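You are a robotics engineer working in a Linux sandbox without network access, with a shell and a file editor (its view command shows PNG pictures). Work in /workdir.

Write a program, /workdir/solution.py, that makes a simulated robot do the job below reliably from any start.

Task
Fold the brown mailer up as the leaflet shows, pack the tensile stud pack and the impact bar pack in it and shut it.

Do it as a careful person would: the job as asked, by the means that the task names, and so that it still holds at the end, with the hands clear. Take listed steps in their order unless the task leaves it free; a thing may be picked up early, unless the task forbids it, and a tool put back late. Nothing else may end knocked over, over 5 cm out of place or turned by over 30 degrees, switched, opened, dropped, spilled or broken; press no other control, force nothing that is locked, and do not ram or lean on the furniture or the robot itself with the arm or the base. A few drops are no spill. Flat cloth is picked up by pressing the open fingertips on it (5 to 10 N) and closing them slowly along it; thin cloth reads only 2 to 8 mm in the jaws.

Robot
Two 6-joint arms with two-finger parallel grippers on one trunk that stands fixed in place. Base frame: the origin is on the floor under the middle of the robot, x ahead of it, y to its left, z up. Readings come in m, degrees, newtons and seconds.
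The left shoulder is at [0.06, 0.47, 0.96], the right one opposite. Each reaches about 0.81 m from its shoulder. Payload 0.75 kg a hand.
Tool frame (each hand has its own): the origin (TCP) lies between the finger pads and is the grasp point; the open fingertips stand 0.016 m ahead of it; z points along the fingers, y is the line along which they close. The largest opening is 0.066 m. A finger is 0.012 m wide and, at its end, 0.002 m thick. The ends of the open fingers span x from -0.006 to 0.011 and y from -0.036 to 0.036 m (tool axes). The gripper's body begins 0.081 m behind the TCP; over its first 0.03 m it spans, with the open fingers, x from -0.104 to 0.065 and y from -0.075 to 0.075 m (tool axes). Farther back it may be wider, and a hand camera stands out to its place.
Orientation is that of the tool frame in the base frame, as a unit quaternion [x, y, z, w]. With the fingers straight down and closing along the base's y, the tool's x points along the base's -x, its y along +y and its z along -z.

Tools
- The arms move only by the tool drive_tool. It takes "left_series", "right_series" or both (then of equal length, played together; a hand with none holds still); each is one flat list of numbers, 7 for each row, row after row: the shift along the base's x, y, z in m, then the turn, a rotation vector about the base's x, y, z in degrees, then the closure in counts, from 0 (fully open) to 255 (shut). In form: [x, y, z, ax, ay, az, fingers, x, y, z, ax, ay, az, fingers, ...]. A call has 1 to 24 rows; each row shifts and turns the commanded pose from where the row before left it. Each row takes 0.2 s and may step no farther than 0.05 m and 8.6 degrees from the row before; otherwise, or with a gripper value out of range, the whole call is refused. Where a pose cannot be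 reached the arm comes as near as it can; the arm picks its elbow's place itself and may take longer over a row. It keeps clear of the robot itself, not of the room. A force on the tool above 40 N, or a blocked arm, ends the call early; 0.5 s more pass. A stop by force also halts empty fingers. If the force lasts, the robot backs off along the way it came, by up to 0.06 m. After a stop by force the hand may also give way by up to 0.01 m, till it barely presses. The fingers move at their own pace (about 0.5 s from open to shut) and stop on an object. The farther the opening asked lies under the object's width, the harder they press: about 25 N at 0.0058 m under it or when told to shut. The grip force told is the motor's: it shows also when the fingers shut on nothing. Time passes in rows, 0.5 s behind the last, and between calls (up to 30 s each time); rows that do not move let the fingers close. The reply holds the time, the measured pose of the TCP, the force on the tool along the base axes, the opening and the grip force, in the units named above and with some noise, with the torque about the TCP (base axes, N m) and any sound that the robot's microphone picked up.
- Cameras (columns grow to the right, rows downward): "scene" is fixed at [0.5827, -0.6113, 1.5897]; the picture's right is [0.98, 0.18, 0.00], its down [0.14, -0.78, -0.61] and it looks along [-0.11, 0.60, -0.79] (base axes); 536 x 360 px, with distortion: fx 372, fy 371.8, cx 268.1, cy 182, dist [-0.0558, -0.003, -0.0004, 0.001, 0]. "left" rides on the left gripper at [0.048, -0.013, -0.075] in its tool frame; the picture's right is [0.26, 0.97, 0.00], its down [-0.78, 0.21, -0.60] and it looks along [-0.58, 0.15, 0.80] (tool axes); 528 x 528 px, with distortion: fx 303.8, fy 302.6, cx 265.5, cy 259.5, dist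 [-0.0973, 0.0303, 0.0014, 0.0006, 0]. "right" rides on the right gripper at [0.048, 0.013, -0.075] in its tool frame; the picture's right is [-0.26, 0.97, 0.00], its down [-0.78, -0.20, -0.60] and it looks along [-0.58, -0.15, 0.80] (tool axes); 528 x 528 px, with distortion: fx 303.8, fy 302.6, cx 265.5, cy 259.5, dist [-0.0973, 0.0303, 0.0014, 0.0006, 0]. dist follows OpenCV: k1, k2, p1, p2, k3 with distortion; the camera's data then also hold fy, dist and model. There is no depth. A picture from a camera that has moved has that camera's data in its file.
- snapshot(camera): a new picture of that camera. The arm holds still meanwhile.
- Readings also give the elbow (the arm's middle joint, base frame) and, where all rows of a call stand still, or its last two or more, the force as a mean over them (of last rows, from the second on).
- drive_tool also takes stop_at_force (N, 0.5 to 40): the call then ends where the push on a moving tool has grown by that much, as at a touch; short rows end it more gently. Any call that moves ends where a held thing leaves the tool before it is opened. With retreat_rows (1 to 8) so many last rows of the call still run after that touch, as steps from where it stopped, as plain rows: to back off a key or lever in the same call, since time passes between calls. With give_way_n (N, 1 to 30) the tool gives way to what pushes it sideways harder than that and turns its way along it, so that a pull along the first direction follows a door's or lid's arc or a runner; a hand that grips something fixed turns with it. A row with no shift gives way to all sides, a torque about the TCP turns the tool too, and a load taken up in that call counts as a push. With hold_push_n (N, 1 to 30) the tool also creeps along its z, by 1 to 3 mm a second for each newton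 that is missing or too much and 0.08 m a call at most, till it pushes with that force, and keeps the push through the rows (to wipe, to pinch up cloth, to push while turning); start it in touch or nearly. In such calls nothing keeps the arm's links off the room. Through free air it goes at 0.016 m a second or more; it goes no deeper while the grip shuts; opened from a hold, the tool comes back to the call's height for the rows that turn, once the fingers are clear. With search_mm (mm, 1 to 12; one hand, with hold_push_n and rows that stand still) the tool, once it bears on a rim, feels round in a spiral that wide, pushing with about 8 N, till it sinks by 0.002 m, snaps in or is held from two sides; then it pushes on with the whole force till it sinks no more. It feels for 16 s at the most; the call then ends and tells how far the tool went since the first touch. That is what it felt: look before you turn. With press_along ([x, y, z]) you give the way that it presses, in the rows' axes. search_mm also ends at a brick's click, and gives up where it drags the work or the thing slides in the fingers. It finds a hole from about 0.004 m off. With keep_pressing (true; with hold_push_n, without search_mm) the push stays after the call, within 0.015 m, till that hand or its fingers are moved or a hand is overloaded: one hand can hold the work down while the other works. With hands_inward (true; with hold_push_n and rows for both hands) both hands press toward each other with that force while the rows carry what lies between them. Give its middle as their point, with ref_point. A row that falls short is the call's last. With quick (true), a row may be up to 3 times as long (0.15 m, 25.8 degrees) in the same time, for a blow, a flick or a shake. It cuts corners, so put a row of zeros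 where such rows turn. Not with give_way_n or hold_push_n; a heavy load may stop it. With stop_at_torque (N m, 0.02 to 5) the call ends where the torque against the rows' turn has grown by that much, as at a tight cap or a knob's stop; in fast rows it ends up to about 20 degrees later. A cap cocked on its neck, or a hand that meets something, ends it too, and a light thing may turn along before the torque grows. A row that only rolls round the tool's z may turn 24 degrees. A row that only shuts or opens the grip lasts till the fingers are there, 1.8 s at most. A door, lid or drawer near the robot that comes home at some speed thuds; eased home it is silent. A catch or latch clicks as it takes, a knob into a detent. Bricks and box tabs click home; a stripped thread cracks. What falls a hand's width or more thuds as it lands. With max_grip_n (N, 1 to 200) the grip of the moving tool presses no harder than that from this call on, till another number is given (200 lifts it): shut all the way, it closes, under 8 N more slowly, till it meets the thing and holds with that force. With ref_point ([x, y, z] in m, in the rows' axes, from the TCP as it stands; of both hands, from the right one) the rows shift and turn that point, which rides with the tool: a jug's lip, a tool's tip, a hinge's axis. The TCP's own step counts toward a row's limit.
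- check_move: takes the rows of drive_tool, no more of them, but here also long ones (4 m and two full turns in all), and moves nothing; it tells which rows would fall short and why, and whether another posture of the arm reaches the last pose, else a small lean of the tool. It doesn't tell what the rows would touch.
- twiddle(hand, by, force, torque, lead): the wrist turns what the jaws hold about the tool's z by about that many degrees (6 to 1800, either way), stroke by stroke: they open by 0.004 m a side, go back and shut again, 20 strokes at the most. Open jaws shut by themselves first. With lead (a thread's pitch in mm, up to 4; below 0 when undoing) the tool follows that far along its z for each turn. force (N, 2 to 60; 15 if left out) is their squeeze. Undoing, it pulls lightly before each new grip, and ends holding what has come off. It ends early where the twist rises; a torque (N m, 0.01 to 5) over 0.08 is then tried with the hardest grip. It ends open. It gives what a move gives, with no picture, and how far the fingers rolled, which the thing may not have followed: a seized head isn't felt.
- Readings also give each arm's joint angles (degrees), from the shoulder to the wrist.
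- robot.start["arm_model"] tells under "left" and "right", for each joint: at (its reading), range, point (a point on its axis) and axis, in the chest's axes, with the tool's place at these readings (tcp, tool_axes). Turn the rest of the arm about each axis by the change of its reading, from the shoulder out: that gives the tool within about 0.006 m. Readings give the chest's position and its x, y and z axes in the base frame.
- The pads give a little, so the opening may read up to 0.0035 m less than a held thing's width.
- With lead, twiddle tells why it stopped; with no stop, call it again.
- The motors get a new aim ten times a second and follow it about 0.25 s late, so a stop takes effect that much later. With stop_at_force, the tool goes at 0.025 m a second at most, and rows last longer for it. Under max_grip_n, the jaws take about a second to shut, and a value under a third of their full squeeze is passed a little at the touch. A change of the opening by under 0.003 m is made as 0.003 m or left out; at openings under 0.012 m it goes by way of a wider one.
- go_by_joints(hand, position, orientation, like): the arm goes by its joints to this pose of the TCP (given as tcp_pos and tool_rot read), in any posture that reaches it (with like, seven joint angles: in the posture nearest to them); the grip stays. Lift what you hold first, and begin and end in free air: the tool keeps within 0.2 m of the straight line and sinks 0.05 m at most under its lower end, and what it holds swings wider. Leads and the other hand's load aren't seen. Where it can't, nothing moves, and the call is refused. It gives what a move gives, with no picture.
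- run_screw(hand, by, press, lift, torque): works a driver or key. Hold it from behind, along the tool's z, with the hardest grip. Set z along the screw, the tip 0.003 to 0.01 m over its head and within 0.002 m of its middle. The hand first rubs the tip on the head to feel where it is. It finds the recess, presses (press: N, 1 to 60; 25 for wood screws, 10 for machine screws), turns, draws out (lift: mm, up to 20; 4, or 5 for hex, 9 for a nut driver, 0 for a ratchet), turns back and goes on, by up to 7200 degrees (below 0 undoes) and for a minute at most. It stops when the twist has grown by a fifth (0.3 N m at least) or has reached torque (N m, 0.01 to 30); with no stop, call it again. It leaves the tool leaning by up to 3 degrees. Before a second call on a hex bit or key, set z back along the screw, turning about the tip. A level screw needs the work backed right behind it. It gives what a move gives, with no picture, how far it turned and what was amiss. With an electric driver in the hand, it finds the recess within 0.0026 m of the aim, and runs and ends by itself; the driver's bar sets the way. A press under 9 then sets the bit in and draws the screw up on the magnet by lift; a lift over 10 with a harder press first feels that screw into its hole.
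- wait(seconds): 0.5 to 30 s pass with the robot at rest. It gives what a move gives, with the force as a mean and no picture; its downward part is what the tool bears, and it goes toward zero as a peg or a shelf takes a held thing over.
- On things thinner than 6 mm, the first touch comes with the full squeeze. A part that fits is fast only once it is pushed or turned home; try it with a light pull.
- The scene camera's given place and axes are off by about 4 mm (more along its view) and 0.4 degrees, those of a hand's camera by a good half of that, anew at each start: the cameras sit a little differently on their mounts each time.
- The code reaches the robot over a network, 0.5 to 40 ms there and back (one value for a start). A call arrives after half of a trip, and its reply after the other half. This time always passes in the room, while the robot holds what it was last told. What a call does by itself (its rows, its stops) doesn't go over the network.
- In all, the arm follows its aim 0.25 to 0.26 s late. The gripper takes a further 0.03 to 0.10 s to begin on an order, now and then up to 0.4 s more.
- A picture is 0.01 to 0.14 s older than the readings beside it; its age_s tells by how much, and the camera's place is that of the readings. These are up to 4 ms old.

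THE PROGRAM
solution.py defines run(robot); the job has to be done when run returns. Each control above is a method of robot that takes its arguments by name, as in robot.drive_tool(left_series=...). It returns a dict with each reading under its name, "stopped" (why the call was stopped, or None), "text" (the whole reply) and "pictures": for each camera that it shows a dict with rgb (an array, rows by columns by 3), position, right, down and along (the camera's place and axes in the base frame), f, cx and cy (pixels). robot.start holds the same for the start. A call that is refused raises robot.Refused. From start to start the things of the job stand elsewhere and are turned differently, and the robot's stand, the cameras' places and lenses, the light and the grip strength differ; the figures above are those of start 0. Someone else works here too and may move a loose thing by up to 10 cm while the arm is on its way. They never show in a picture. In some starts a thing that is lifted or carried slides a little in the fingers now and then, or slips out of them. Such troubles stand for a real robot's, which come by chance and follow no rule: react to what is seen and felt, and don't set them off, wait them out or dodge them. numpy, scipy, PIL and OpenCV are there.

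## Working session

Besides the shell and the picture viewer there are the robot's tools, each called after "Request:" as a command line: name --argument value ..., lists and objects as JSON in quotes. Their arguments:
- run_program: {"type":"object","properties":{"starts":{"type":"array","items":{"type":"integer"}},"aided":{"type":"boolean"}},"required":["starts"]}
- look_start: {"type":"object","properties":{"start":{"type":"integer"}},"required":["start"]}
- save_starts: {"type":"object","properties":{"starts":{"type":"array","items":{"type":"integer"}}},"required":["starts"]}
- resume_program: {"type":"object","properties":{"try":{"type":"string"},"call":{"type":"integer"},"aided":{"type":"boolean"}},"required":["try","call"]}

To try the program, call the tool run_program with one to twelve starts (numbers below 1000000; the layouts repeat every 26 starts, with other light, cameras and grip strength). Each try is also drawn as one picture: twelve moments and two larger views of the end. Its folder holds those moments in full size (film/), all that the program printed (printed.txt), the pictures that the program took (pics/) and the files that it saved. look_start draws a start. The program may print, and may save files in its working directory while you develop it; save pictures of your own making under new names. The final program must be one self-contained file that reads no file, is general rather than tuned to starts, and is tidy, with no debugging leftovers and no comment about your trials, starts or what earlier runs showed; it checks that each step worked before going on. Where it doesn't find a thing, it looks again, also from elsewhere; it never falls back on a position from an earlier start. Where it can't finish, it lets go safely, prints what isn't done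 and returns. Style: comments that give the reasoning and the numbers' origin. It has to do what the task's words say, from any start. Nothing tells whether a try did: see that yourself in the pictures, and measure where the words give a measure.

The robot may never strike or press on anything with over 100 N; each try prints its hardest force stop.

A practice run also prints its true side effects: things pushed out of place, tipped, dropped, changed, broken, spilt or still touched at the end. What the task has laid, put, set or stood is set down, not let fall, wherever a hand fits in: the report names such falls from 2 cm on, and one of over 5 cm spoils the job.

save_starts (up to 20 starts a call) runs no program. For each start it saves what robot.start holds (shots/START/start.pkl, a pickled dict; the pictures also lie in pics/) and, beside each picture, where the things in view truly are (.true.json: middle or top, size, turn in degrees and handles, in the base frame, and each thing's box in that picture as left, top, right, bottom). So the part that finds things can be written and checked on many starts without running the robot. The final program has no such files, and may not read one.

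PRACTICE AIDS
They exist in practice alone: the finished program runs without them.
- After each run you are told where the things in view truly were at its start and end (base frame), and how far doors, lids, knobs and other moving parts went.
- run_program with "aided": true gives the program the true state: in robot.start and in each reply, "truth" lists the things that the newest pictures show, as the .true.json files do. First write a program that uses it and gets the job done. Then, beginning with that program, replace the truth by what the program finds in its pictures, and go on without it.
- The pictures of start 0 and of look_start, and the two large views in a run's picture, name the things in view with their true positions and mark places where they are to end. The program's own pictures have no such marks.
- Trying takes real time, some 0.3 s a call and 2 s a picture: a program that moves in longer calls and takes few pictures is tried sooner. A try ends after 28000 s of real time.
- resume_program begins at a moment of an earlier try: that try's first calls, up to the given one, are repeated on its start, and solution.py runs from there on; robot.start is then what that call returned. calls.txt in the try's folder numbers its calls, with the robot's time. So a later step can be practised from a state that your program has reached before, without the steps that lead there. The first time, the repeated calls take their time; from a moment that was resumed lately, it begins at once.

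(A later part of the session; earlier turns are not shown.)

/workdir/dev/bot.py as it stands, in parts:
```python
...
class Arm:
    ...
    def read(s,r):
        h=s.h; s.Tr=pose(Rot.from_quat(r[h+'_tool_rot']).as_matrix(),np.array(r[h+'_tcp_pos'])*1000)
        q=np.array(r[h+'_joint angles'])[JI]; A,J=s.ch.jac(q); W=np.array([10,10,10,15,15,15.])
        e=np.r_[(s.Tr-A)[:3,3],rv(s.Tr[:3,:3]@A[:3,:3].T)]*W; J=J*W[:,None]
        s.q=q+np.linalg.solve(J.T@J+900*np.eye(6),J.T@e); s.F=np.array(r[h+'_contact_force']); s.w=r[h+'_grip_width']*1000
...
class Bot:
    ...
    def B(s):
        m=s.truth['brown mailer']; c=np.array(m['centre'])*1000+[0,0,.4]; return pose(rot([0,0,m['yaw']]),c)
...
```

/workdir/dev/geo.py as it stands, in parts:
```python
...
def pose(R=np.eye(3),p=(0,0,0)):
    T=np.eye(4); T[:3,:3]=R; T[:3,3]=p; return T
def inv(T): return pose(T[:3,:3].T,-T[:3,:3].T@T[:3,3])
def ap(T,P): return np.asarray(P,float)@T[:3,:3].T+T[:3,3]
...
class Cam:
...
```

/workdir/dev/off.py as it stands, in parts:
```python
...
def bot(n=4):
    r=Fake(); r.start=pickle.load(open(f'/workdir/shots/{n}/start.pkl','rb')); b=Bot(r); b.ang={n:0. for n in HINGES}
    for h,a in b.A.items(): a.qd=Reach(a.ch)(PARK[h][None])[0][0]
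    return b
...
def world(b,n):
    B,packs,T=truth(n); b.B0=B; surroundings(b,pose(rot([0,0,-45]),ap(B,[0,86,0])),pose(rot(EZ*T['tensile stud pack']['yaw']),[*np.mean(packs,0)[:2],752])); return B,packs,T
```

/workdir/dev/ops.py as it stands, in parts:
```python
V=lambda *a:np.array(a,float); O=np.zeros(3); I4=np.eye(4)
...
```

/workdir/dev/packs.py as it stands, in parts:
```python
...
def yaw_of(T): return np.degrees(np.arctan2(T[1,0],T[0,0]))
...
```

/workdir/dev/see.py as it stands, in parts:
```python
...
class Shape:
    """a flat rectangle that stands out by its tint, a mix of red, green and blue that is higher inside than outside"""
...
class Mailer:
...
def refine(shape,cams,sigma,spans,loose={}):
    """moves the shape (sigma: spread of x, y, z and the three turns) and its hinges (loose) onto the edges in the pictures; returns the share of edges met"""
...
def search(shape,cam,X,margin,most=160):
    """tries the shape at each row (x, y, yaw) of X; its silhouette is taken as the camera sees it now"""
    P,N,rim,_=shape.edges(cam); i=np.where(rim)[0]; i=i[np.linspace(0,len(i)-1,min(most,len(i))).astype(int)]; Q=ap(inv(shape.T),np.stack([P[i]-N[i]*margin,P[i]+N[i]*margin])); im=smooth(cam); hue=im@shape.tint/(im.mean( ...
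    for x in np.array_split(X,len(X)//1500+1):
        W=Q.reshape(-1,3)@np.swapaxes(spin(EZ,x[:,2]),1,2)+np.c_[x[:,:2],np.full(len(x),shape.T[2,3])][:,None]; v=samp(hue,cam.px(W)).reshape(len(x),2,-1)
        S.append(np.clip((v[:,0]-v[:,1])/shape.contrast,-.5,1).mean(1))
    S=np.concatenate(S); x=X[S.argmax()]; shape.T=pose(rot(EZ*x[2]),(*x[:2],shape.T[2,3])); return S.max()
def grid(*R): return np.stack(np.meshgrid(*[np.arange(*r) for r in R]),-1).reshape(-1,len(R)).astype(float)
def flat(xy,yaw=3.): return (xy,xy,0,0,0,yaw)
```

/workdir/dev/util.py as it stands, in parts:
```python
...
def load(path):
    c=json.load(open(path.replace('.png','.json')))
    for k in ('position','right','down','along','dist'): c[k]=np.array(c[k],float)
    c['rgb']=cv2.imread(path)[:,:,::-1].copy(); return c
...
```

```bash
cd /workdir/dev; cat packs.py job.py see.py off.py
```

```text
TENSILE,IMPACT=V(110,42,17),V(62,48,17); PADS=V(4.5,0,11)
class Pack:
    def __init__(s,name,size,T): s.name=name; s.size=size; s.T=T
    @property
    def points(s): return np.stack(np.meshgrid(*[np.linspace(-d/2,d/2,int(d/9)+2) for d in s.size]),-1).reshape(-1,3)
    @property
    def cloud(s): return ap(s.T,s.points)
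    @property
    def solid(s): return s.T,s.size/2
def yaw_of(T): return np.degrees(np.arctan2(T[1,0],T[0,0]))
def wrap(a,span=360): return (a+span/2)%span-span/2
LEANS=range(-50,51,5)
def grasp_turn(l,t,f): return rot(EX*t)@rot(EY*l)@frame(-EZ,EY*f)
def standing(b): return [v for k,v in b.things.items() if k!='board']
def carry_way(b,pack,goal,via,high):
    """pick the pack, carry it level at the height high by way of via, and set it on goal; poses are in the base frame"""
    d=wrap(yaw_of(goal)-yaw_of(pack.T),180); C=[((l,t,f),d+k) for l in LEANS for t in(-8,-4,0,4,8) for f in(1,-1) for k in(-180,0,180) if abs(d+k)<200]; w=pack.size[1]
    A=rot(EZ*yaw_of(pack.T)); R0=np.array([A@grasp_turn(*g) for g,_ in C]); R1=np.array([A@grasp_turn(g[0],0,g[2]) for g,_ in C]); turn=np.array([t for _,t in C])
    l,t=np.array([g[:2] for g,_ in C]).T; cost=(l/25)**2+(t/4)**2+(turn/150)**2
    def at(p,R,w,**k): return At(p,R,w,PADS,B=I4,things=standing(b),**k)
    p=pack.T[:3,3]+np.outer(abs(t)/8,EZ*1.5)-EZ*.5; q=goal[:3,3]-EZ*.5; up=lambda p,z:p*[1,1,0]+EZ*z; R2=spin(EZ,turn)@R1
    S=[at(p,R0,66,back=75),at(p,R0,66,back=30),at(p,R0,66,cost=cost),at(p+EZ*min(25,high-pack.T[2,3]),R0,w)]
    S+=[at(up(p+(via-p)*u,high),spin(EZ,turn*max(u-.2,0)/.8)@R1,w) for u in(.2,.4,.6,.8,1)]
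    return S+[at(up(q,high),R2,w),at(q+EZ*8,R2,w),at(q,R2,w+7),at(q+EZ*24,R2,w+7)]
def drag_way(b,pack,to):
    p=pack.T[:3,3]+EZ*pack.size[2]/2; q=V(*to,p[2]); i=ANY[:,2,2]<-np.cos(np.radians(55))
    at=lambda p,**k:At(p,ANY[i],n=-EZ,B=I4,things=standing(b),cost=(1+ANY[i,2,2])*4,**k); return [at(p,back=60),at(p+EZ*10),at(p),at(q),at(q+EZ*50)]
def grasp_costs(b,p,yaw,things,tilts=(0,)):
    """cost of each lean and flip of the grasp, for packs lying at these places"""
    G=np.array([grasp_turn(l,t,f) for l in LEANS for f in(1,-1) for t in tilts]); R=spin(EZ,np.asarray(yaw,float))[:,None]@G; T=np.tile(I4,(*R.shape[:2],1,1)); T[...,:3,:3]=R; T[...,:3,3]=p[:,None]-R@PADS+EZ*10
    T=T.reshape(-1,4,4); c=np.full(len(T),999.); i=np.where(Reach(b.R.ch)(T)[3]>15)[0]
    if len(i): c[i]=penalty(margins(b,'right',T[i],66,(),(),(),None,things)[0])
    return (c.reshape(len(p),-1,len(tilts))+(np.array(tilts)/4)**2).min(2)+np.repeat((np.array(LEANS)/35)**2,2)
def free_places(b,pack,p,yaw,solids):
    """which of these places have room for the pack, wholly on the board or wholly off it, and its height there"""
    C=pack.points; C=C[C[:,2]>5]; C=C@np.swapaxes(spin(EZ,np.asarray(yaw,float)),1,2)+p[:,None]; tall=lambda T,h:gap_box(C,T,h+EZ*99,0).min(1)
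    on=(abs(ap(inv(b.board),p)[:,:2])<V(75,100)-20).all(1); ok=on|(tall(b.board,V(75,100,0))>8); m=ap(inv(b.mat),p)
    return ok&(m[:,1]>-205)&(m[:,1]<100)&np.all([tall(*s)>0 for s in solids],0),np.where(on,756.5,np.where((abs(m[:,:2])<200).all(1),748.5,746.5))
def box_solids(b): return [(b.B0,V(100,63,60)),(b.B0@pose(rot(EX*(b.ang['back']+b.ang['lid'])),[0,62,59])@pose(p=[0,86,0]),V(137,86,2))]
def regrasp_place(b,pack,goal,other,keep=()):
    """a place that the pack can be carried to, and from which it can be carried on to goal"""
    p=np.array([(x,y,752.) for x in range(280,561,20) for y in range(-380,-59,20)]); p=p[np.linalg.norm((p-SH['right'])[:,:2],axis=1)<620]; yaw=np.tile(np.arange(0,180,20.),len(p)); p=np.repeat(p,9,0)
    ok,z=free_places(b,pack,p,yaw,[(b.B0,V(125,85,0)),*[(o.T,o.size/2+22) for o in other],*keep]); p[:,2]=z; p,yaw=p[ok],yaw[ok]
    if not len(p): return []
    c=np.concatenate([grasp_costs(b,p[i],yaw[i],box_solids(b)) for i in np.array_split(np.arange(len(p)),len(p)//150+1)]); c0=grasp_costs(b,pack.T[None,:3,3],[yaw_of(pack.T)],box_solids(b),(-8,-4,0,4,8))[0]
    both=lambda u:np.minimum((c+u).min(1),(c+u[::-1]).min(1)); total=both(c0)+np.minimum(both(goal),40)+np.linalg.norm(p-pack.T[:3,3],axis=1)/60
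    return [pose(rot(EZ*yaw[i]),p[i]) for i in np.argsort(total)[:6] if total[i]<130]
def goal_costs(b,pack,goal,other):
    R=np.array([rot(EZ*yaw_of(goal))@grasp_turn(l,0,f) for l in LEANS for f in(1,-1)]); T=At(goal[:3,3],R,pt=PADS).T
    return penalty(margins(b,'right',T,pack.size[1]+7,np.vstack([card(b.B0,b.ang),*[o.cloud for o in other]]),(),(),None,())[0])
def drag_goal(b,pack,other):
    """where to drag a pack that lies too far out, and what a grasp costs there"""
    D=np.array([r*hor(a) for r in range(20,151,10) for a in range(0,360,15)]); p=pack.T[:3,3]+D; yaw=np.full(len(D),yaw_of(pack.T)); ok,z=free_places(b,pack,p,yaw,[(b.B0,V(140,90,0))]); ok&=abs(z-p[:,2])<5
    for o in other:
        for u in np.linspace(.15,1,7): ok&=gap_box(pack.cloud+u*D[:,None],o.T,o.size/2+EZ*20,0).min(1)>6
    reach=np.linalg.norm((p-SH['right'])[:,:2],axis=1); c=np.minimum(grasp_costs(b,p,yaw,box_solids(b)).min(1),200)+np.linalg.norm(D,axis=1)/30+over(reach,0,570)/8+999*~ok; i=c.argmin(); return p[i],c[i]
def choose_move(b,pack,goal,other):
    """the next thing to do so that the pack gets to its goal in the box"""
    s=Hand(b,'right')
    def try_carry(P,G,via,high,rest):
        W=s.plan(carry_way(b,P,G,via,high),same=True,strict=False,avoid=(),extra=[o.cloud for o in rest]); return W if b.last<70 else None
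    def aside(P,wish,rest,keep=()):
        for G in regrasp_place(b,P,wish,rest,keep):
            W=try_carry(P,G,G[:3,3],max(G[2,3],P.T[2,3])+24,rest)
            if W: return 'aside',P,W,G
    W=try_carry(pack,goal,ap(b.B0,[190,-20,0]),b.B0[2,3]+85,other)
    if W: return 'in',pack,W,goal
    wish=goal_costs(b,pack,goal,other); move=aside(pack,wish-wish.min(),other)
    if move: return move
    to,c=drag_goal(b,pack,other); best,c0=drag_goal(b,pack,())
    if c>c0+25:
        lane=[(pose(pack.T[:3,:3],p),pack.size/2+15) for p in np.linspace(pack.T[:3,3],best,5)]; move=aside(other[0],np.zeros(2*len(LEANS)),[pack],lane)
        if move: return move
    return 'drag',pack,s.plan(drag_way(b,pack,to[:2]),same=True,strict=False,avoid=(),extra=[o.cloud for o in other]),pose(pack.T[:3,:3],to)
def see_pack(b,P):
    b.snap('scene'); t=b.truth[P.name]; P.T=pose(rot(EZ*t['yaw']),np.array(t['centre'])*1000); log('  see',P.name[:3],P.T[:3,3].round(),t['yaw'],t['tilt'],'in box',ap(inv(b.B()),P.T[:3,3]).round(),round(wrap(t['yaw']-yaw_of(b.B()),180))); return P
def drag(b,W):
    R=Hand(b,'right'); R.arrive(W[:2]); R.follow(W[2:3],v=20); R.go((W[2].T,-EZ*5,None),hold=1,free=False); R.go((W[3].T,-EZ*5,None),v=40,free=False); R.say('dragged'); R.go((W[3].T,O,None),W[4].T); R.home()
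def carry(b,P,W):
    R=Hand(b,'right'); R.arrive(W[:3]); b.grip('right',255,6,max_grip_n=10); R.say('grip'); need(abs(R.a.w-P.size[1])<5); b.snap('right')
    R.go(W[3].T,v=60); R.go(*[w.T for w in W[4:11]],v=120); b.settle('right'); R.say('over'); b.snap('right'); need(abs(R.a.w-P.size[1])<5)
    R.go(W[11].T,v=20,hold=1,free=False); R.say('down'); b.grip('right',cnt(P.size[1]+7),4,max_grip_n=200); R.go(W[12].T,v=40)
def push_back(b):
    R=Hand(b,'right'); b.grip('right',255,3); U=ANY[ANY[:,2,2]<-.8]
    S=[At(R.aim,[R.R],pt=R.a.pt)]+[At(p,U,n=EY,cost=(U[:,0,1]*3)**2) for p in((0,-26,36),(0,-31,9),(0,15,9),(0,5,40),(0,0,90))]
    W=R.plan(S,'push',turn=25); R.follow(W[1:3],free=True); R.follow(W[3:4],v=25); R.follow(W[4:],free=True)
def pack_all(b):
    R=Hand(b,'right'); A,I=b.packs
    for P,G,o in((A,pose(p=[0,-5,10]),I),(I,pose(rot(EZ*90),[30,-19,10]),A)):
        for k in range(6):
            see_pack(b,P); see_pack(b,o); b.B0=b.B(); kind,Q,W,T=choose_move(b,P,b.B0@G,[o]); log('move',kind,Q.name,round(b.last),b.low); need(b.last<150)
            if kind=='drag': drag(b,W); continue
            carry(b,Q,W)
            if kind=='in' and P is A: push_back(b)
            else: R.go(R.T(R.aim+EZ*70))
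            R.home()
            if kind=='in': break
    see_pack(b,A); see_pack(b,I)
def slide_box(b,target):
    """the erected box is moved by its right wall"""
    s=Hand(b,'right'); G=[rot(EX*l)@rot(EY*t)@frame(-EZ,EX*f) for l in range(-40,41,10) for t in(0,4,8) for f in(1,-1)]; c=[(l/30)**2+(t/4)**2 for l in range(-40,41,10) for t in(0,4,8) for f in(1,-1)]; B=b.B0
    at=lambda X,w,**k:At((94,-10,40),G,w,B=X,cost=np.array(c)/5,skip=Side('R').names+('fearR','bearR'),**k)
    W=s.plan([at(B,34,back=70),at(B,34,back=30),at(B,34),at(interp(B,target,.5),10),at(target,10),at(target,28),at(target,28,back=70)],'slide',same=True)
    s.arrive(W[:3]); b.grip(s.h,255,6,max_grip_n=14); s.go(*[interp(B,target,u)@inv(B)@W[2].T for u in(.25,.5,.75,1)],v=60,hold=1); b.grip(s.h,cnt(28),3,max_grip_n=200); s.go(W[6].T); s.home()
def wings(b):
    L,R=Hand(b,'left'),Hand(b,'right'); L.names=R.names=('wingL','wingR','lid','back','tuck')
    def let_go(s,sx): b.grip(s.h,cnt(14),3,max_grip_n=200); p=s.aim-s.R[:,2]*30; s.go(s.T(p),s.T(p+(sx*35,0,10)),s.T(p+(sx*45,0,70)),v=60)
    WL=L.plan(wing_way(b,'L',b.ang['lid']),'wing',avoid=(),same=True); WR=R.plan(wing_way(b,'R',-2),'wing',avoid=(),same=True)
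    L.arrive(WL[:3]); b.grip('left',255,6,max_grip_n=14); L.say('pinched'); L.follow(WL[3:6],v=40); L.say('up',True)
    R.arrive(WR[:3]); b.grip('right',255,6,max_grip_n=14); R.say('pinched')
    b.go(left=[w.T for w in WL[6:16]],right=[w.T for w in WR[6:16]],v=40,w=25,free=False); L.dwell(10); let_go(L,-1); L.say('L free',True)
    W=L.plan(lid_way(b,-10,75,(47,54,61,68)),'lid'); L.arrive(W[:2]); L.follow(W[2:3],v=25,hold=2); let_go(R,1); R.say('R free',True)
    L.follow(W[3:],v=40,hold=2); L.dwell(25); L.say('held',True); L.follow(W[-2:0:-1],loaded=False,v=50); L.leave(); L.say('rest',True)
def tuck(b):
    L,R=Hand(b,'left'),Hand(b,'right'); L.names=R.names=('wingL','wingR','lid','back','tuck'); t0=b.ang['tuck']
    T=R.plan(tuck_way(b,'R'),'tuck',avoid=(),same=True); b.ang['tuck']=50; C=R.plan(corner_way(b,1),'corner',avoid=(),same=True); b.ang['tuck']=t0
    S=L.plan(backstop_way(b),'stop',avoid=volume(b,'right',T+C),same=True); L.arrive(S[:2]); L.follow(S[2:],v=20,hold=1); L.say('stop'); b.holder=('left',0)
    R.arrive(T[:3]); b.grip('right',255,6,max_grip_n=14); R.say('pinched'); R.follow(T[4:10],w=30); R.say('bent',True)
    R.dwell(10); R.follow(T[10:12]); b.grip('right',cnt(14),3,max_grip_n=200); R.follow(T[13:],v=60,free=True); R.say('creased',True); b.B0=b.B(); b.mark('tuck')
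    C=R.plan(corner_way(b,1),'corner',same=True); R.arrive(C[:2])
    for w in C[2:]: R.follow([w],v=30); R.say(f'corner {w.ang}',True)
    R.leave(); L.leave(); R.home(); R.say('in',True)
def press_home(b):
    L=Hand(b,'left'); L.names=('wingL','wingR','lid','back','tuck','front')
    W=L.plan(lid_way(b,0,95,(b.ang['lid'],82,91),4),'lid'); L.arrive(W[:2]); L.follow(W[2:],v=25,hold=2)
    L.to(L.p,f=-EZ*8,hold=3); L.dwell(25); L.leave(); L.home(); L.dwell(10); L.say('shut',True)
def position(b,stages):
    for _ in range(3):
        b.snap('scene'); b.B0=b.B(); W=choose_pose(b,stages)
        if not W: break
        log('position',stages[0],[(*T[:2,3].round(),round(yaw_of(T))) for T in W])
        for T in W:
            if stages[0]=='close': slide_box(b,T)
            else: shift(b,T)
        for h in HANDS: Hand(b,h).home()
def homes(b):
    for h in HANDS: Hand(b,h).home()
def setup(b):
    T=b.truth; b.packs=[Pack(k,s,pose(rot(EZ*T[k]['yaw']),np.array(T[k]['centre'])*1000)) for k,s in(('tensile stud pack',TENSILE),('impact bar pack',IMPACT))]
    surroundings(b,pose(rot([0,0,-45]),ap(b.B0,[0,86,0])),pose(b.packs[0].T[:3,:3],[*(b.packs[0].T[:2,3]+b.packs[1].T[:2,3])/2,752]))
def job(b,first='back',last='press'):
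    L,R=Hand(b,'left'),Hand(b,'right'); S=['back','front','sides','close']
    def fresh(): b.snap('scene'); b.B0=b.B()
    steps=dict(back=lambda:(position(b,S),L.back(),R.home()),front=lambda:(position(b,S[1:]),R.front(),homes(b)),
        ears=lambda:(position(b,S[2:]),R.ears(),L.leave(),R.home(),fresh(),L.ears(),R.leave(),homes(b)),
        sideR=lambda:(fresh(),R.side(True)),sideL=lambda:(fresh(),L.side(False)),packs=lambda:(position(b,S[3:]),pack_all(b)),
        wings=lambda:(fresh(),wings(b)),tuck=lambda:(fresh(),tuck(b)),press=lambda:(fresh(),press_home(b)))
    N=list(steps)
    for n in N[N.index(first):N.index(last)+1]:
        b.mark(n); log('=====',n); steps[n](); b.snap('scene'); log('DONE',n,{k:round(v) for k,v in b.ang.items() if abs(v)>1.5})
    b.mark('end')
def border(poly,step,hole=False):
    """points along a polygon's sides, and their outward normals"""
    poly=np.asarray(poly,float); sg=np.sign(cv2.contourArea(poly.astype(np.float32),True))*(-1 if hole else 1); out=[]
    for a,b in zip(poly,np.roll(poly,-1,0)):
        t=unit(b-a); k=max(1,round(np.linalg.norm(b-a)/step)); out+=[(*(a+(b-a)*(i+.5)/k),0,sg*t[1],-sg*t[0],0) for i in range(k)]
    return np.array(out)
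def blank_outline():
    E=[np.c_[e,np.full(len(e),i)] for i,p in enumerate(PANELS.values()) for e in[border(p['poly'],5)]]+[np.c_[e,np.zeros(len(e))] for p in SLOTS for e in[border(p,5,True)]]; E=np.vstack(E)
    E=E[~((abs(E[:,0])>221)&(abs(abs(E[:,1])-32.5)<15))]; return E[:,:3],E[:,3:6],E[:,6].astype(int)
OUTLINE=blank_outline(); SHEET=np.full((700,700),-1,np.int32)
for i_,p_ in [*enumerate(p['poly'] for p in PANELS.values()),*((-1,p) for p in SLOTS)]: cv2.fillPoly(SHEET,[np.round(p_+350).astype(np.int32)],i_)
def lineage(n): return [] if n=='base' else [n]+lineage(PANELS[n]['parent'])
MOVES=np.array([[h in lineage(n) for h in HINGES] for n in NAMES])
def first_hit(T,eye,D):
    """the nearest panel along each ray, and the multiple of D at which it is met"""
    o=np.einsum('pji,pj->pi',T[:,:3,:3],eye-T[:,:3,3]); d=D@T[:,:3,:3]; t=-o[:,2:]/np.where(abs(d[...,2])<1e-9,1e-9,d[...,2]); uv=np.clip(o[:,None,:2]+t[...,None]*d[...,:2]+350.5,0,699).astype(int)
    t=np.where((t>0)&(SHEET[uv[...,1],uv[...,0]]==np.arange(len(T))[:,None]),t,np.inf); return t.argmin(0),t.min(0)
JAWS=np.array([[(-9,140),(195,150),(195,215),(50,470),(10,540),(-9,540)],[(365,190),(450,235),(540,270),(540,540),(400,540),(335,235)]])
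def jaws_mask(h):
    m=np.ones((528,528),np.uint8); cv2.fillPoly(m,list(JAWS.astype(np.int32)),0); return m if h=='left' else m[:,::-1].copy()
class Shape:
    """a flat rectangle that stands out by its tint, a mix of red, green and blue that is higher inside than outside"""
    hinges=()
    def __init__(s,size,tint,contrast,T=np.eye(4),lift=0.):
        E=border(np.array([(-1,-1),(1,-1),(1,1),(-1,1)])*size[:2]/2,max(2.5,size[1]/20)); s.P=E[:,:3]+EZ*lift; s.N=E[:,3:]; s.T=T; s.tint=np.array(tint,np.float32); s.contrast=contrast; s.ang={}
    def edges(s,cam,only=None): return ap(s.T,s.P),s.N@s.T[:3,:3].T,np.ones(len(s.P),bool),np.zeros((len(s.P),0,3))
class Mailer:
    hinges=HINGES; tint=np.array([1,-.5,-.5],np.float32); contrast=.16
    def __init__(s,T,ang): s.T=T; s.ang=ang
    def edges(s,cam,only=None):
        """the visible panel edges: points, outward directions square to the line of sight, whether they are on the silhouette, and their motion per degree of each hinge"""
        T=np.array(list(panel_poses(s.T,s.ang).values())); P,N,k=OUTLINE; eye=cam.T[:3,3]
        if only: i=MOVES[k,HINGES.index(only)]; P,N,k=P[i],N[i],k[i]
        R=T[k,:3,:3]; P=np.einsum('nij,nj->ni',R,P)+T[k,:3,3]; N=np.einsum('nij,nj->ni',R,N); up=R[:,:,2]; D=P-eye; far=np.linalg.norm(D,axis=1); out=np.cross(np.cross(N,up),D); out/=np.linalg.norm(out,axis=1)[:,None]+1e-9
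        out*=np.sign((out*N).sum(1))[:,None]; gap=np.maximum(3,2.5*far/cam.K[0,0])[:,None]; (a,ta),(c,tc)=first_hit(T,eye,D-out*gap),first_hit(T,eye,D+out*gap); rim=np.isinf(tc)
        alike=abs((T[c,:3,2]*up).sum(1))>.94; ok=(a==k)&np.isfinite(ta)&(rim|(((tc-1)*far>-6)&~(alike&((tc-1)*far<12))))
        P=P+up*np.sign((out*up).sum(1))[:,None]*THICK/2; axis=np.einsum('hij,hj->hi',T[1:,:3,:3],[PANELS[h]['axis'] for h in HINGES]); at=np.array([ap(t,PANELS[h]['at']) for t,h in zip(T[1:],HINGES)])
        return P[ok],out[ok],rim[ok],np.cross(axis,P[ok,None]-at)*np.radians(MOVES[k[ok]][...,None]*1.)
def smooth(cam):
    if not hasattr(cam,'soft'): cam.soft=cv2.GaussianBlur(cam.rgb.astype(np.float32),(0,0),.7)
    return cam.soft
def in_view(cam,P):
    u=cam.px(P); h,w=cam.rgb.shape[:2]; ok=(u>4).all(-1)&(u<(w-5,h-5)).all(-1)&((P-cam.T[:3,3])@cam.T[:3,2]>20)
    if getattr(cam,'free',None) is not None: v=np.clip(u,0,527).astype(int); ok&=cam.free[v[...,1],v[...,0]]>0
    return ok
def profiles(shape,cam,span,only=None):
    """looks across each edge, span pixels either way: how much like an edge each place is (0 to 1), and how steep"""
    P,N,rim,J=shape.edges(cam,only); ok=in_view(cam,P)
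    if len(getattr(cam,'arms',())):
        D=P-cam.T[:3,3]; far=np.linalg.norm(D,axis=1)[:,None]; C=cam.arms[:,:3]-cam.T[:3,3]; t=D@C.T/far; ok&=~((t>0)&(t<far)&((C*C).sum(1)-t*t<cam.arms[:,3]**2)).any(1)
    P,N,rim,J=P[ok],N[ok],rim[ok],J[ok]
    if not len(P): return None
    u=cam.px(P); G=np.stack([cam.px(P+e)-u for e in np.eye(3)],1); along=np.cross(N,shape.T[:3,2] if not shape.hinges else P-cam.T[:3,3]); t=np.einsum('ni,nij->nj',along,G); n=t[:,::-1]*(1,-1)/(np.linalg.norm(t,axis=1)[:,None]+1e-9)
    n*=np.sign(np.einsum('ni,nij,nj->n',N,G,n))[:,None]; o=np.arange(-span-2.5,span+2.51,.5); C=samp(smooth(cam),u[:,None]+o[:,None]*n[:,None]); L=C.mean(2)+8; tint=C@shape.tint; hue=tint/L
    like=np.where(rim[:,None],(hue[:,:-10]-hue[:,10:])/shape.contrast,abs(np.log(L[:,1:-9]/L[:,9:-1]))/.2*(np.minimum(hue[:,:-10],hue[:,10:])>.08))
    steep=np.where(rim[:,None],tint[:,4:-6]-tint[:,6:-4],abs(L[:,4:-6]-L[:,6:-4]))/np.maximum(L[:,:-10],L[:,10:])
    return dict(P=P,u=u,n=n,g=np.einsum('nij,nj->ni',G,n),J=J,rim=rim,o=o[5:-5],like=np.clip(like,0,1),steep=steep)
def matches(shape,cam,span):
    m=profiles(shape,cam,span)
    if m is None: return None
    g=m['steep']*(m['like']>.5); k=(g*(1-.5*(m['o']/span)**2)).argmax(1); i=np.arange(len(k)); j=np.clip(k,1,g.shape[1]-2); a,b,c=(m['steep'][i,j+d] for d in(-1,0,1))
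    m['d']=m['o'][j]+.5*np.clip((a-c)/(2*(a-2*b+c)-1e-9),-1,1); m['ok']=g[i,k]>0; return m
def refine(shape,cams,sigma,spans,loose={}):
    """moves the shape (sigma: spread of x, y, z and the three turns) and its hinges (loose) onto the edges in the pictures; returns the share of edges met"""
    S=np.r_[sigma,[loose.get(h,1e-3) for h in shape.hinges]]+1e-3; x=np.zeros(len(S)); M=[]
    for span in spans:
        M=[m for m in(matches(shape,c,span) for c in cams) if m]
        if not M: return 0.
        get=lambda k:np.concatenate([m[k] for m in M]); g,d,ok=get('g'),get('d'),get('ok'); w0=ok*np.where(get('rim'),1,.4)/max(1,span/4)**2/4
        J=np.c_[g,np.radians(np.cross(get('P')-shape.T[:3,3],g)),np.einsum('nhi,ni->nh',get('J'),g)]; dx=np.zeros(len(S))
        for k in range(6):
            w=w0/(1+((d-J@dx)/max(.6,span/(2+k)))**2); H=(J.T*w)@J+np.diag(S**-2); dx=np.linalg.solve(H,(J.T*w)@d-x/S**2)
        x+=dx; shape.T=pose(rot(dx[3:6])@shape.T[:3,:3],shape.T[:3,3]+dx[:3]); shape.ang.update({h:shape.ang[h]+v for h,v in zip(shape.hinges,dx[6:])})
    e=d-J@dx; shape.met=ok&(abs(e)<1.5); shape.M=M; shape.spread=np.sqrt(np.diag(np.linalg.inv(H))); rim=get('rim'); shape.count=(shape.met&rim).sum(); return shape.count/max(rim.sum(),20)
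def support(shape,cams,only=None,span=1.):
    M=[m for m in(profiles(shape,c,span,only) for c in cams) if m]
    return sum((np.minimum(m['like'],np.clip(m['steep']/np.where(m['rim'],.035,.04)[:,None],0,1)).max(1)-.4).sum() for m in M)
def scan(shape,cams,hinge,lo,hi,step=2.,spread=25.):
    """tries a hinge through a range of angles and keeps the one that the pictures bear out best"""
    t0=shape.ang[hinge]; A=np.arange(lo,hi+.1,step); S=[]
    for t in A: shape.ang[hinge]=t; S.append(support(shape,cams,hinge)-((t-t0)/spread)**2)
    shape.ang[hinge]=A[np.argmax(S)]; return max(S)
def search(shape,cam,X,margin,most=160):
    """tries the shape at each row (x, y, yaw) of X; its silhouette is taken as the camera sees it now"""
    P,N,rim,_=shape.edges(cam); i=np.where(rim)[0]; i=i[np.linspace(0,len(i)-1,min(most,len(i))).astype(int)]; Q=ap(inv(shape.T),np.stack([P[i]-N[i]*margin,P[i]+N[i]*margin])); im=smooth(cam); hue=im@shape.tint/(im.mean(2)+8); S=[]
    for x in np.array_split(X,len(X)//1500+1):
        W=Q.reshape(-1,3)@np.swapaxes(spin(EZ,x[:,2]),1,2)+np.c_[x[:,:2],np.full(len(x),shape.T[2,3])][:,None]; v=samp(hue,cam.px(W)).reshape(len(x),2,-1)
        S.append(np.clip((v[:,0]-v[:,1])/shape.contrast,-.5,1).mean(1))
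    S=np.concatenate(S); x=X[S.argmax()]; shape.T=pose(rot(EZ*x[2]),(*x[:2],shape.T[2,3])); return S.max()
def grid(*R): return np.stack(np.meshgrid(*[np.arange(*r) for r in R]),-1).reshape(-1,len(R)).astype(float)
def flat(xy,yaw=3.): return (xy,xy,0,0,0,yaw)
# offline helper: b = Bot on a saved start without a robot
import sys,pickle,json,os,time,numpy as np
os.makedirs('/tmp/dry',exist_ok=True); os.chdir('/tmp/dry')
for f in('geo','bot','plan2','ops','packs','stage','job'): exec(open(f'/workdir/dev/{f}.py').read())
def log(*a): print(*a)
class Fake: pass
def bot(n=4):
    r=Fake(); r.start=pickle.load(open(f'/workdir/shots/{n}/start.pkl','rb')); b=Bot(r); b.ang={n:0. for n in HINGES}
    for h,a in b.A.items(): a.qd=Reach(a.ch)(PARK[h][None])[0][0]
    return b
def show(W):
    for w in W:
        z=-w.R[:,2]; print('   ',w.p.round(),'lean',round(np.degrees(np.arccos(z[2]))),'az',round(np.degrees(np.arctan2(z[1],z[0]))),'camx',w.R[:,0].round(1),'q',w.q.round(),w.low)
def truth(n):
    T={t['name']:t for t in json.load(open(f'/workdir/shots/{n}/pics/000_scene.true.json'))['things']}; m=T['brown mailer']
    return place(m['centre'][0]*1000,m['centre'][1]*1000,m['yaw']),[np.array(T[k]['centre'])*1000 for k in('tensile stud pack','impact bar pack')],T
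def cost(b,h,S,**k): plan(b,h,S,'',avoid=(),strict=False,**k); return round(b.last)
def world(b,n):
    B,packs,T=truth(n); b.B0=B; surroundings(b,pose(rot([0,0,-45]),ap(B,[0,86,0])),pose(rot(EZ*T['tensile stud pack']['yaw']),[*np.mean(packs,0)[:2],752])); return B,packs,T
```

```bash
cd /workdir; cat /tmp/t3.py; cat dev/cal3.py; cat dev/e48.py; ls view | head -50; cat shots/4/pics/000_scene.true.json | python3 -c "
import json,sys
d=json.load(sys.stdin)
for t in d['things']:
    if 'mailer' in t['name'] and t['name']!='brown mailer': continue
    print(t)"
```

```text
exec(open('/workdir/dev/off.py').read()); exec(open('/workdir/dev/see.py').read())
for n in map(int,sys.argv[1:]):
    st=pickle.load(open(f'/workdir/shots/{n}/start.pkl','rb')); c=Cam(st['pictures']['scene']); b=bot(n); B,packs,T=world(b,n); t=time.time(); o=[n]
    def err(S,X,sym=360): return '%.0f,%.0f,%.1f'%(*(S.T-X)[:2,3],wrap(yaw_of(S.T)-yaw_of(X),sym))
    mat=Shape(V(400,400),(-.5,1,-.5),.12,pose(p=(0,0,740))); s=search(mat,c,grid((250,600,10),(0,450,10),(-90,0,3)),9,80); q=refine(mat,[c],flat(20),(4,3,2)); o+=['mat %.2f %.2f'%(s,q),err(mat,b.mat,90)]
    M=Mailer(place(330,100,-45),{h:0. for h in HINGES}); s=search(M,c,grid((200,460,11),(-30,300,11),(-110,30,4)),9); q=refine(M,[c],flat(20),(5,3,2,2)); o+=['box %.2f %.2f'%(s,q),err(M,B)]
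    bd=Shape(V(150,200),(1,-.5,-.5),.16,pose(p=(0,0,748))); X=grid((400,780,9),(-360,120,9),(0,180,6)); s=search(bd,c,X[ap(inv(mat.T),X*[1,1,0])[:,0]>220],8,60); q=refine(bd,[c],flat(20),(4,3,2)); o+=['board %.2f %.2f'%(s,q),err(bd,b.board,180)]
    for k,sz,tint in(('tensile stud pack',V(92,33),(1,-1,0)),('impact bar pack',V(51,39),(1,0,-1))):
        p=Shape(sz,tint,.3,pose(p=(0,0,756.5)),8.5); x,y=bd.T[:2,3]; s=search(p,c,grid((x-100,x+100,4),(y-100,y+100,4),(0,180,6)),4,36); q=refine(p,[c],flat(10),(2,2)); o+=[k[0]+' %.2f %.2f'%(s,q),err(p,pose(rot(EZ*T[k]['yaw']),np.array(T[k]['centre'])*1000),180)]
    print(*o,'%.0fs'%(time.time()-t),flush=True)
exec(open('/workdir/dev/off.py').read())
out={}
for run in('081_start19','081_start14'):
    D,C,B,AM,HE,B1=pickle.load(open(f'/workdir/runs/{run}/data.pkl','rb'))
    for h in HANDS:
        ch=Chain(AM[h]); Vs=[]
        for hh,v,sg,w in D:
            if hh!=h: continue
            c=Cam.__new__(Cam); vars(c).update(v); c.T0=c.T.copy(); n,e,(P,ng,tg,ee,_)=fit_flat(c,B); k=abs(ee)<1.2
            if n>50 and e<.45: c.rgb=None; Vs.append((c,P[k],ng[k],tg[k],sg,ee[k].std()))
        out[run,h]=(ch,Vs,[Q for hh,Q in C if hh==h],B,HE[h]); print(run,h,len(Vs),'own rms',np.mean([v[5] for v in Vs]).round(2))
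def solve(key,use,views=None):
    ch,Vs,C,B,HE=out[key]; G=[ch.grav(v[0].q) for v in Vs]; idx=range(len(Vs)) if views is None else views
    def tool(x,q,g,sg=0):
        T,p,a=ch.fk(q+x[:6]+x[15:21]*g+x[21:27]*np.tanh(g/.05),True); T=T.copy()
        T[:3,3]+=x[27]*unit(p[2]-p[1])+x[28]*unit(p[4]-p[2])+EZ*x[29]; return T
    def res(x,idx=idx,prior=True):
        o=[]; M=about(B[:3,3],EZ*x[14])@pose(p=[x[12],x[13],0])
        for i in idx:
            c,P,n,t,sg,_=Vs[i]; c.T=tool(x,c.q,G[i],sg)@pose(rot(x[9:12]),x[6:9])@HE; o.append(np.einsum('ij,ij->i',c.px(ap(M,P))-t,n))
        if not prior: return o
        return np.r_[np.concatenate(o)/4,x/np.r_[1,1,1,3,3,3,2.5,2.5,2.5,.25,.25,.25,3,3,.5,use]]
    x=least_squares(res,np.zeros(30)).x; e=res(x,range(len(Vs)),False)
    z=np.array([[(ap(tool(x,q,ch.grav(q)),CORNERS)[:,2].min()-742.8) for q in Q] for Q in C]); return x,np.concatenate(e).std(),z
E_=1e-4
for name,use in dict(M0=[E_]*15,comp=[E_,.3,.3,2,2,E_]+[E_]*9,play=[E_]*6+[E_,E_,E_,1,1,1]+[E_]*3,both=[E_,.3,.3,2,2,5]+[E_,E_,E_,1,1,1]+[E_]*3,all=[E_,.3,.3,2,2,5]+[E_,E_,E_,1,1,1]+[3,3,3]).items():
    print(name)
    for key in out:
        x,r,z=solve(key,use); print('  rms %.2f'%r,'off',x[:6].round(1),'he',x[6:9].round(1),'x',x[15:][np.array(use)>.01],'z4',z[:,0].mean().round(1),z[:,0].std().round(1),'z18',z[:,2].mean().round(1),z[:,2].std().round(1))
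def main(robot):
    b=Bot(robot); b.B0=b.B(); setup(b); b.sync('left'); b.sync('right'); b.go(**PARK); rng=np.random.default_rng(1); D=[]; C=[]
    for h in HANDS:
        b.calibrate(h,calib_views(b,h)[:2]); s=Hand(b,h); a=s.a
        for k in range(18):
            d=rng.choice([190,240,300]); ray=ap(a.HE,unit([0,-.3,1])*d); tg=(rng.uniform(-50,50)+(-40 if h=='left' else 40),rng.uniform(-20,110),0)
            U=ANY[ANY[:,2,2]<-.57]; want=U[rng.integers(len(U))]; cost=np.degrees(np.arccos(np.clip((np.einsum('nij,ij->n',U,want)-1)/2,-1,1)))/12
            S=At(tg,U,66,ray,cost=cost); S.cost=S.cost+100*(S.T[:,2,3]<50)
            W=s.plan([S],same=True,strict=False); travel(b,h,W[0].T,66); b.grip(h,0,3); c=b.snap(h); D.append((h,vars(c),a.s.copy(),a.w))
        for k in range(7):
            U=hold_way(b,[(rng.uniform(-40,40),rng.uniform(-30,30))],lean=50); want=U[0].R[rng.integers(len(U[0].R))]
            for u in U: u.cost=np.degrees(np.arccos(np.clip((np.einsum('nij,ij->n',u.R,want)-1)/2,-1,1)))/30
            W=s.plan(U,same=True,strict=False); s.arrive(W[:2]); p=W[-1].p; s.to(p+EZ*8,free=True,v=60); s.to(p,v=15); Q=[]
            for f in(4,9,18): s.to(s.p*[0,0,1]+p*[1,1,0] if f>4 else p,f=-EZ*f,hold=2); Q.append(a.q.copy())
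            C.append((h,Q)); s.leave((0,0,50))
        s.home()
    pickle.dump((D,C,b.B0,robot.start['arm_model'],{h:b.A[h].HE for h in HANDS},b.B()),open('data.pkl','wb'))
a.png
b.png
c.png
m.png
{'name': 'brown mailer', 'centre': [0.371, 0.027, 0.741], 'size': [0.196, 0.123, 0.003], 'yaw': -53.0, 'tilt': 0, 'foot_top_z': [0.74, 0.743], 'box': [215, 187, 293, 237]}
{'name': 'tensile stud pack', 'centre': [0.647, -0.148, 0.756], 'size': [0.11, 0.042, 0.017], 'yaw': -17.0, 'tilt': 0, 'foot_top_z': [0.748, 0.765], 'box': [344, 230, 389, 251]}
{'name': 'impact bar pack', 'centre': [0.62, -0.24, 0.756], 'size': [0.062, 0.048, 0.017], 'yaw': -17.0, 'tilt': 0, 'foot_top_z': [0.748, 0.765], 'box': [352, 256, 379, 278]}
```

View /workdir/view/b.png

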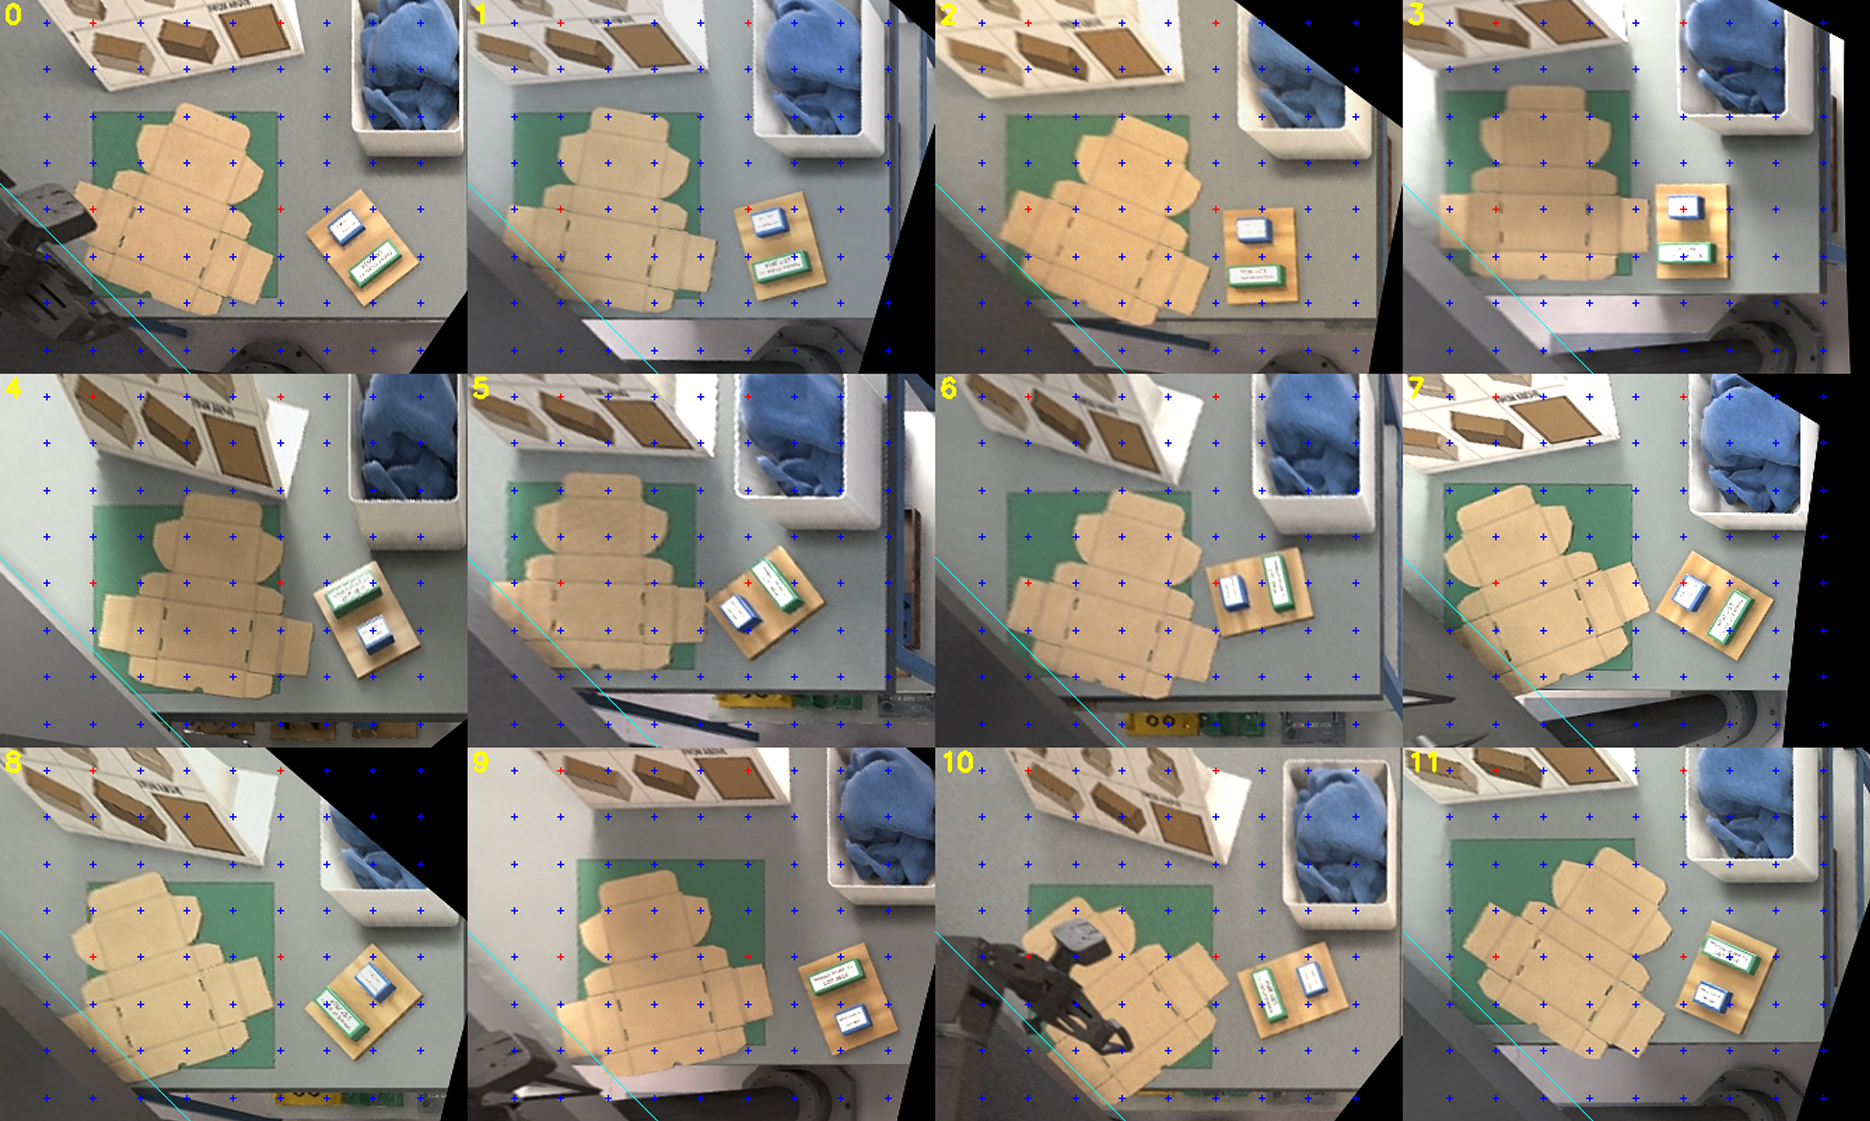

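```bash
cd /workdir; cat > /tmp/t4.py <<'E'
exec(open('/workdir/dev/off.py').read()); exec(open('/workdir/dev/see.py').read())
out={}
for n in map(int,sys.argv[1:]):
    st=pickle.load(open(f'/workdir/shots/{n}/start.pkl','rb')); c=Cam(st['pictures']['scene']); b=bot(n); B,packs,T=world(b,n)
    mat=Shape(V(400,400),(-.5,1,-.5),.12,pose(p=(0,0,740))); s=search(mat,c,grid((250,600,10),(0,450,10),(-51,-38,3)),9,80); q=refine(mat,[c],flat(20),(4,3,2))
    M=Mailer(B.copy(),{h:0. for h in HINGES}); s=search(M,c,grid((-33,34,6),(-33,34,6),(-4,5,2))+[*B[:2,3],yaw_of(B)],6); q=refine(M,[c],flat(20),(5,3,2,2))
    X=B@inv(M.T)@mat.T; out[n]=X; D=inv(X)@B
    print(n,'mat',X[:2,3].round(),round(yaw_of(X),1),'box in mat',D[:2,3].round(),round(yaw_of(D)),'board',ap(inv(X),b.board[:3,3])[:2].round(),flush=True)
pickle.dump(out,open('/tmp/mats%s.pkl'%sys.argv[1],'wb'))
E
OMP_NUM_THREADS=1 python3 /tmp/t4.py $(seq 0 12) > /tmp/a.txt & OMP_NUM_THREADS=1 python3 /tmp/t4.py $(seq 13 25) > /tmp/b.txt; wait; cat /tmp/a.txt /tmp/b.txt; ls runs/078_start4/pics | head -30
```

```text
0 mat [428. 148.] -45.1 box in mat [-33. -81.] -21 board [382. -91.]
1 mat [358. 219.] -45.1 box in mat [  9. -89.] -10 board [375. -85.]
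2 mat [393. 178.] -44.8 box in mat [ 16. -93.] -22 board [ 355. -103.]
3 mat [391. 252.] -44.3 box in mat [ 17. -82.] -2 board [ 335. -105.]
4 mat [396. 112.] -45.3 box in mat [ 43. -78.] -8 board [385. -47.]
5 mat [358. 218.] -45.4 box in mat [  0. -76.] -2 board [354. -54.]
6 mat [396. 178.] -44.5 box in mat [ 27. -96.] -17 board [344. -24.]
7 mat [359. 219.] -45.0 box in mat [  14. -101.] 22 board [378. -59.]
8 mat [394. 115.] -44.6 box in mat [-27. -82.] 18 board [394. -63.]
9 mat [464. 112.] -45.1 box in mat [ -10. -123.] 12 board [380. -97.]
10 mat [390. 110.] -45.1 box in mat [ 28. -99.] 37 board [375. -24.]
11 mat [398. 247.] -45.4 box in mat [  42. -101.] -33 board [391. -96.]
12 mat [353. 145.] -45.3 box in mat [   4. -113.] 7 board [383. -39.]
13 mat [325. 173.] -44.7 box in mat [ 25. -85.] -23 board [ 383. -105.]
14 mat [396. 185.] -45.3 box in mat [ 37. -98.] 5 board [389. -46.]
15 mat [392. 112.] -45.2 box in mat [  4. -81.] 18 board [369. -86.]
16 mat [322. 252.] -44.4 box in mat [  37. -112.] 10 board [353. -83.]
17 mat [396. 246.] -44.8 box in mat [  22. -109.] -26 board [384. -86.]
18 mat [282. 218.] -45.7 box in mat [ 19. -69.] 1 board [354.  -9.]
19 mat [388. 111.] -45.2 box in mat [-28. -98.] 2 board [385. -63.]
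20 mat [395. 185.] -45.4 box in mat [  2. -97.] 29 board [ 347. -113.]
21 mat [396. 185.] -45.0 box in mat [ 40. -78.] -17 board [395. -43.]
22 mat [421. 142.] -44.3 box in mat [  20. -115.] 15 board [365. -66.]
23 mat [391. 112.] -44.3 box in mat [  7. -97.] 22 board [361. -38.]
24 mat [355. 290.] -44.9 box in mat [  4. -80.] 17 board [342. -90.]
25 mat [431. 213.] -44.9 box in mat [  42. -115.] -11 board [ 347. -101.]
411_scene.json
411_scene.png
412_scene.json
412_scene.png
413_scene.json
413_scene.png
421_scene.json
421_scene.png
428_right.json
428_right.png
430_scene.json
430_scene.png
436_scene.json
436_scene.png
437_right.json
437_right.png
439_scene.json
439_scene.png
442_scene.json
442_scene.png
447_scene.json
447_scene.png
455_right.json
455_right.png
457_scene.json
457_scene.png
461_scene.json
461_scene.png
462_right.json
462_right.png
```

```bash
cd /workdir; python3 -c "
import pickle
d=pickle.load(open('/tmp/mats0.pkl','rb')); d.update(pickle.load(open('/tmp/mats13.pkl','rb'))); pickle.dump(d,open('dev/mats.pkl','wb'))"
python3 - <<'E'
import cv2,json,numpy as np
ims=[]
for n in range(0,24):
    T={t['name']:t for t in json.load(open(f'/workdir/shots/{n}/pics/000_scene.true.json'))['things']}
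    a,b=T['tensile stud pack']['box'],T['impact bar pack']['box']; cx=(a[0]+a[2]+b[0]+b[2])//4; cy=(a[1]+a[3]+b[1]+b[3])//4
    im=cv2.imread(f'/workdir/shots/{n}/pics/000_scene.png'); im=cv2.copyMakeBorder(im,60,60,60,60,cv2.BORDER_CONSTANT)[cy+60-40:cy+60+40,cx+60-50:cx+60+50]
    ims.append(cv2.resize(im,None,fx=3,fy=3,interpolation=cv2.INTER_CUBIC))
top=np.vstack([np.hstack(ims[i:i+6]) for i in range(0,24,6)])
h=[cv2.resize(cv2.imread(f'/workdir/runs/078_start4/pics/{k}_right.png'),(450,450)) for k in (428,437,455,462)]
cv2.imwrite('/workdir/view/m.png',np.vstack([top,np.hstack(h)]))
E
```

```text
(no output)
```

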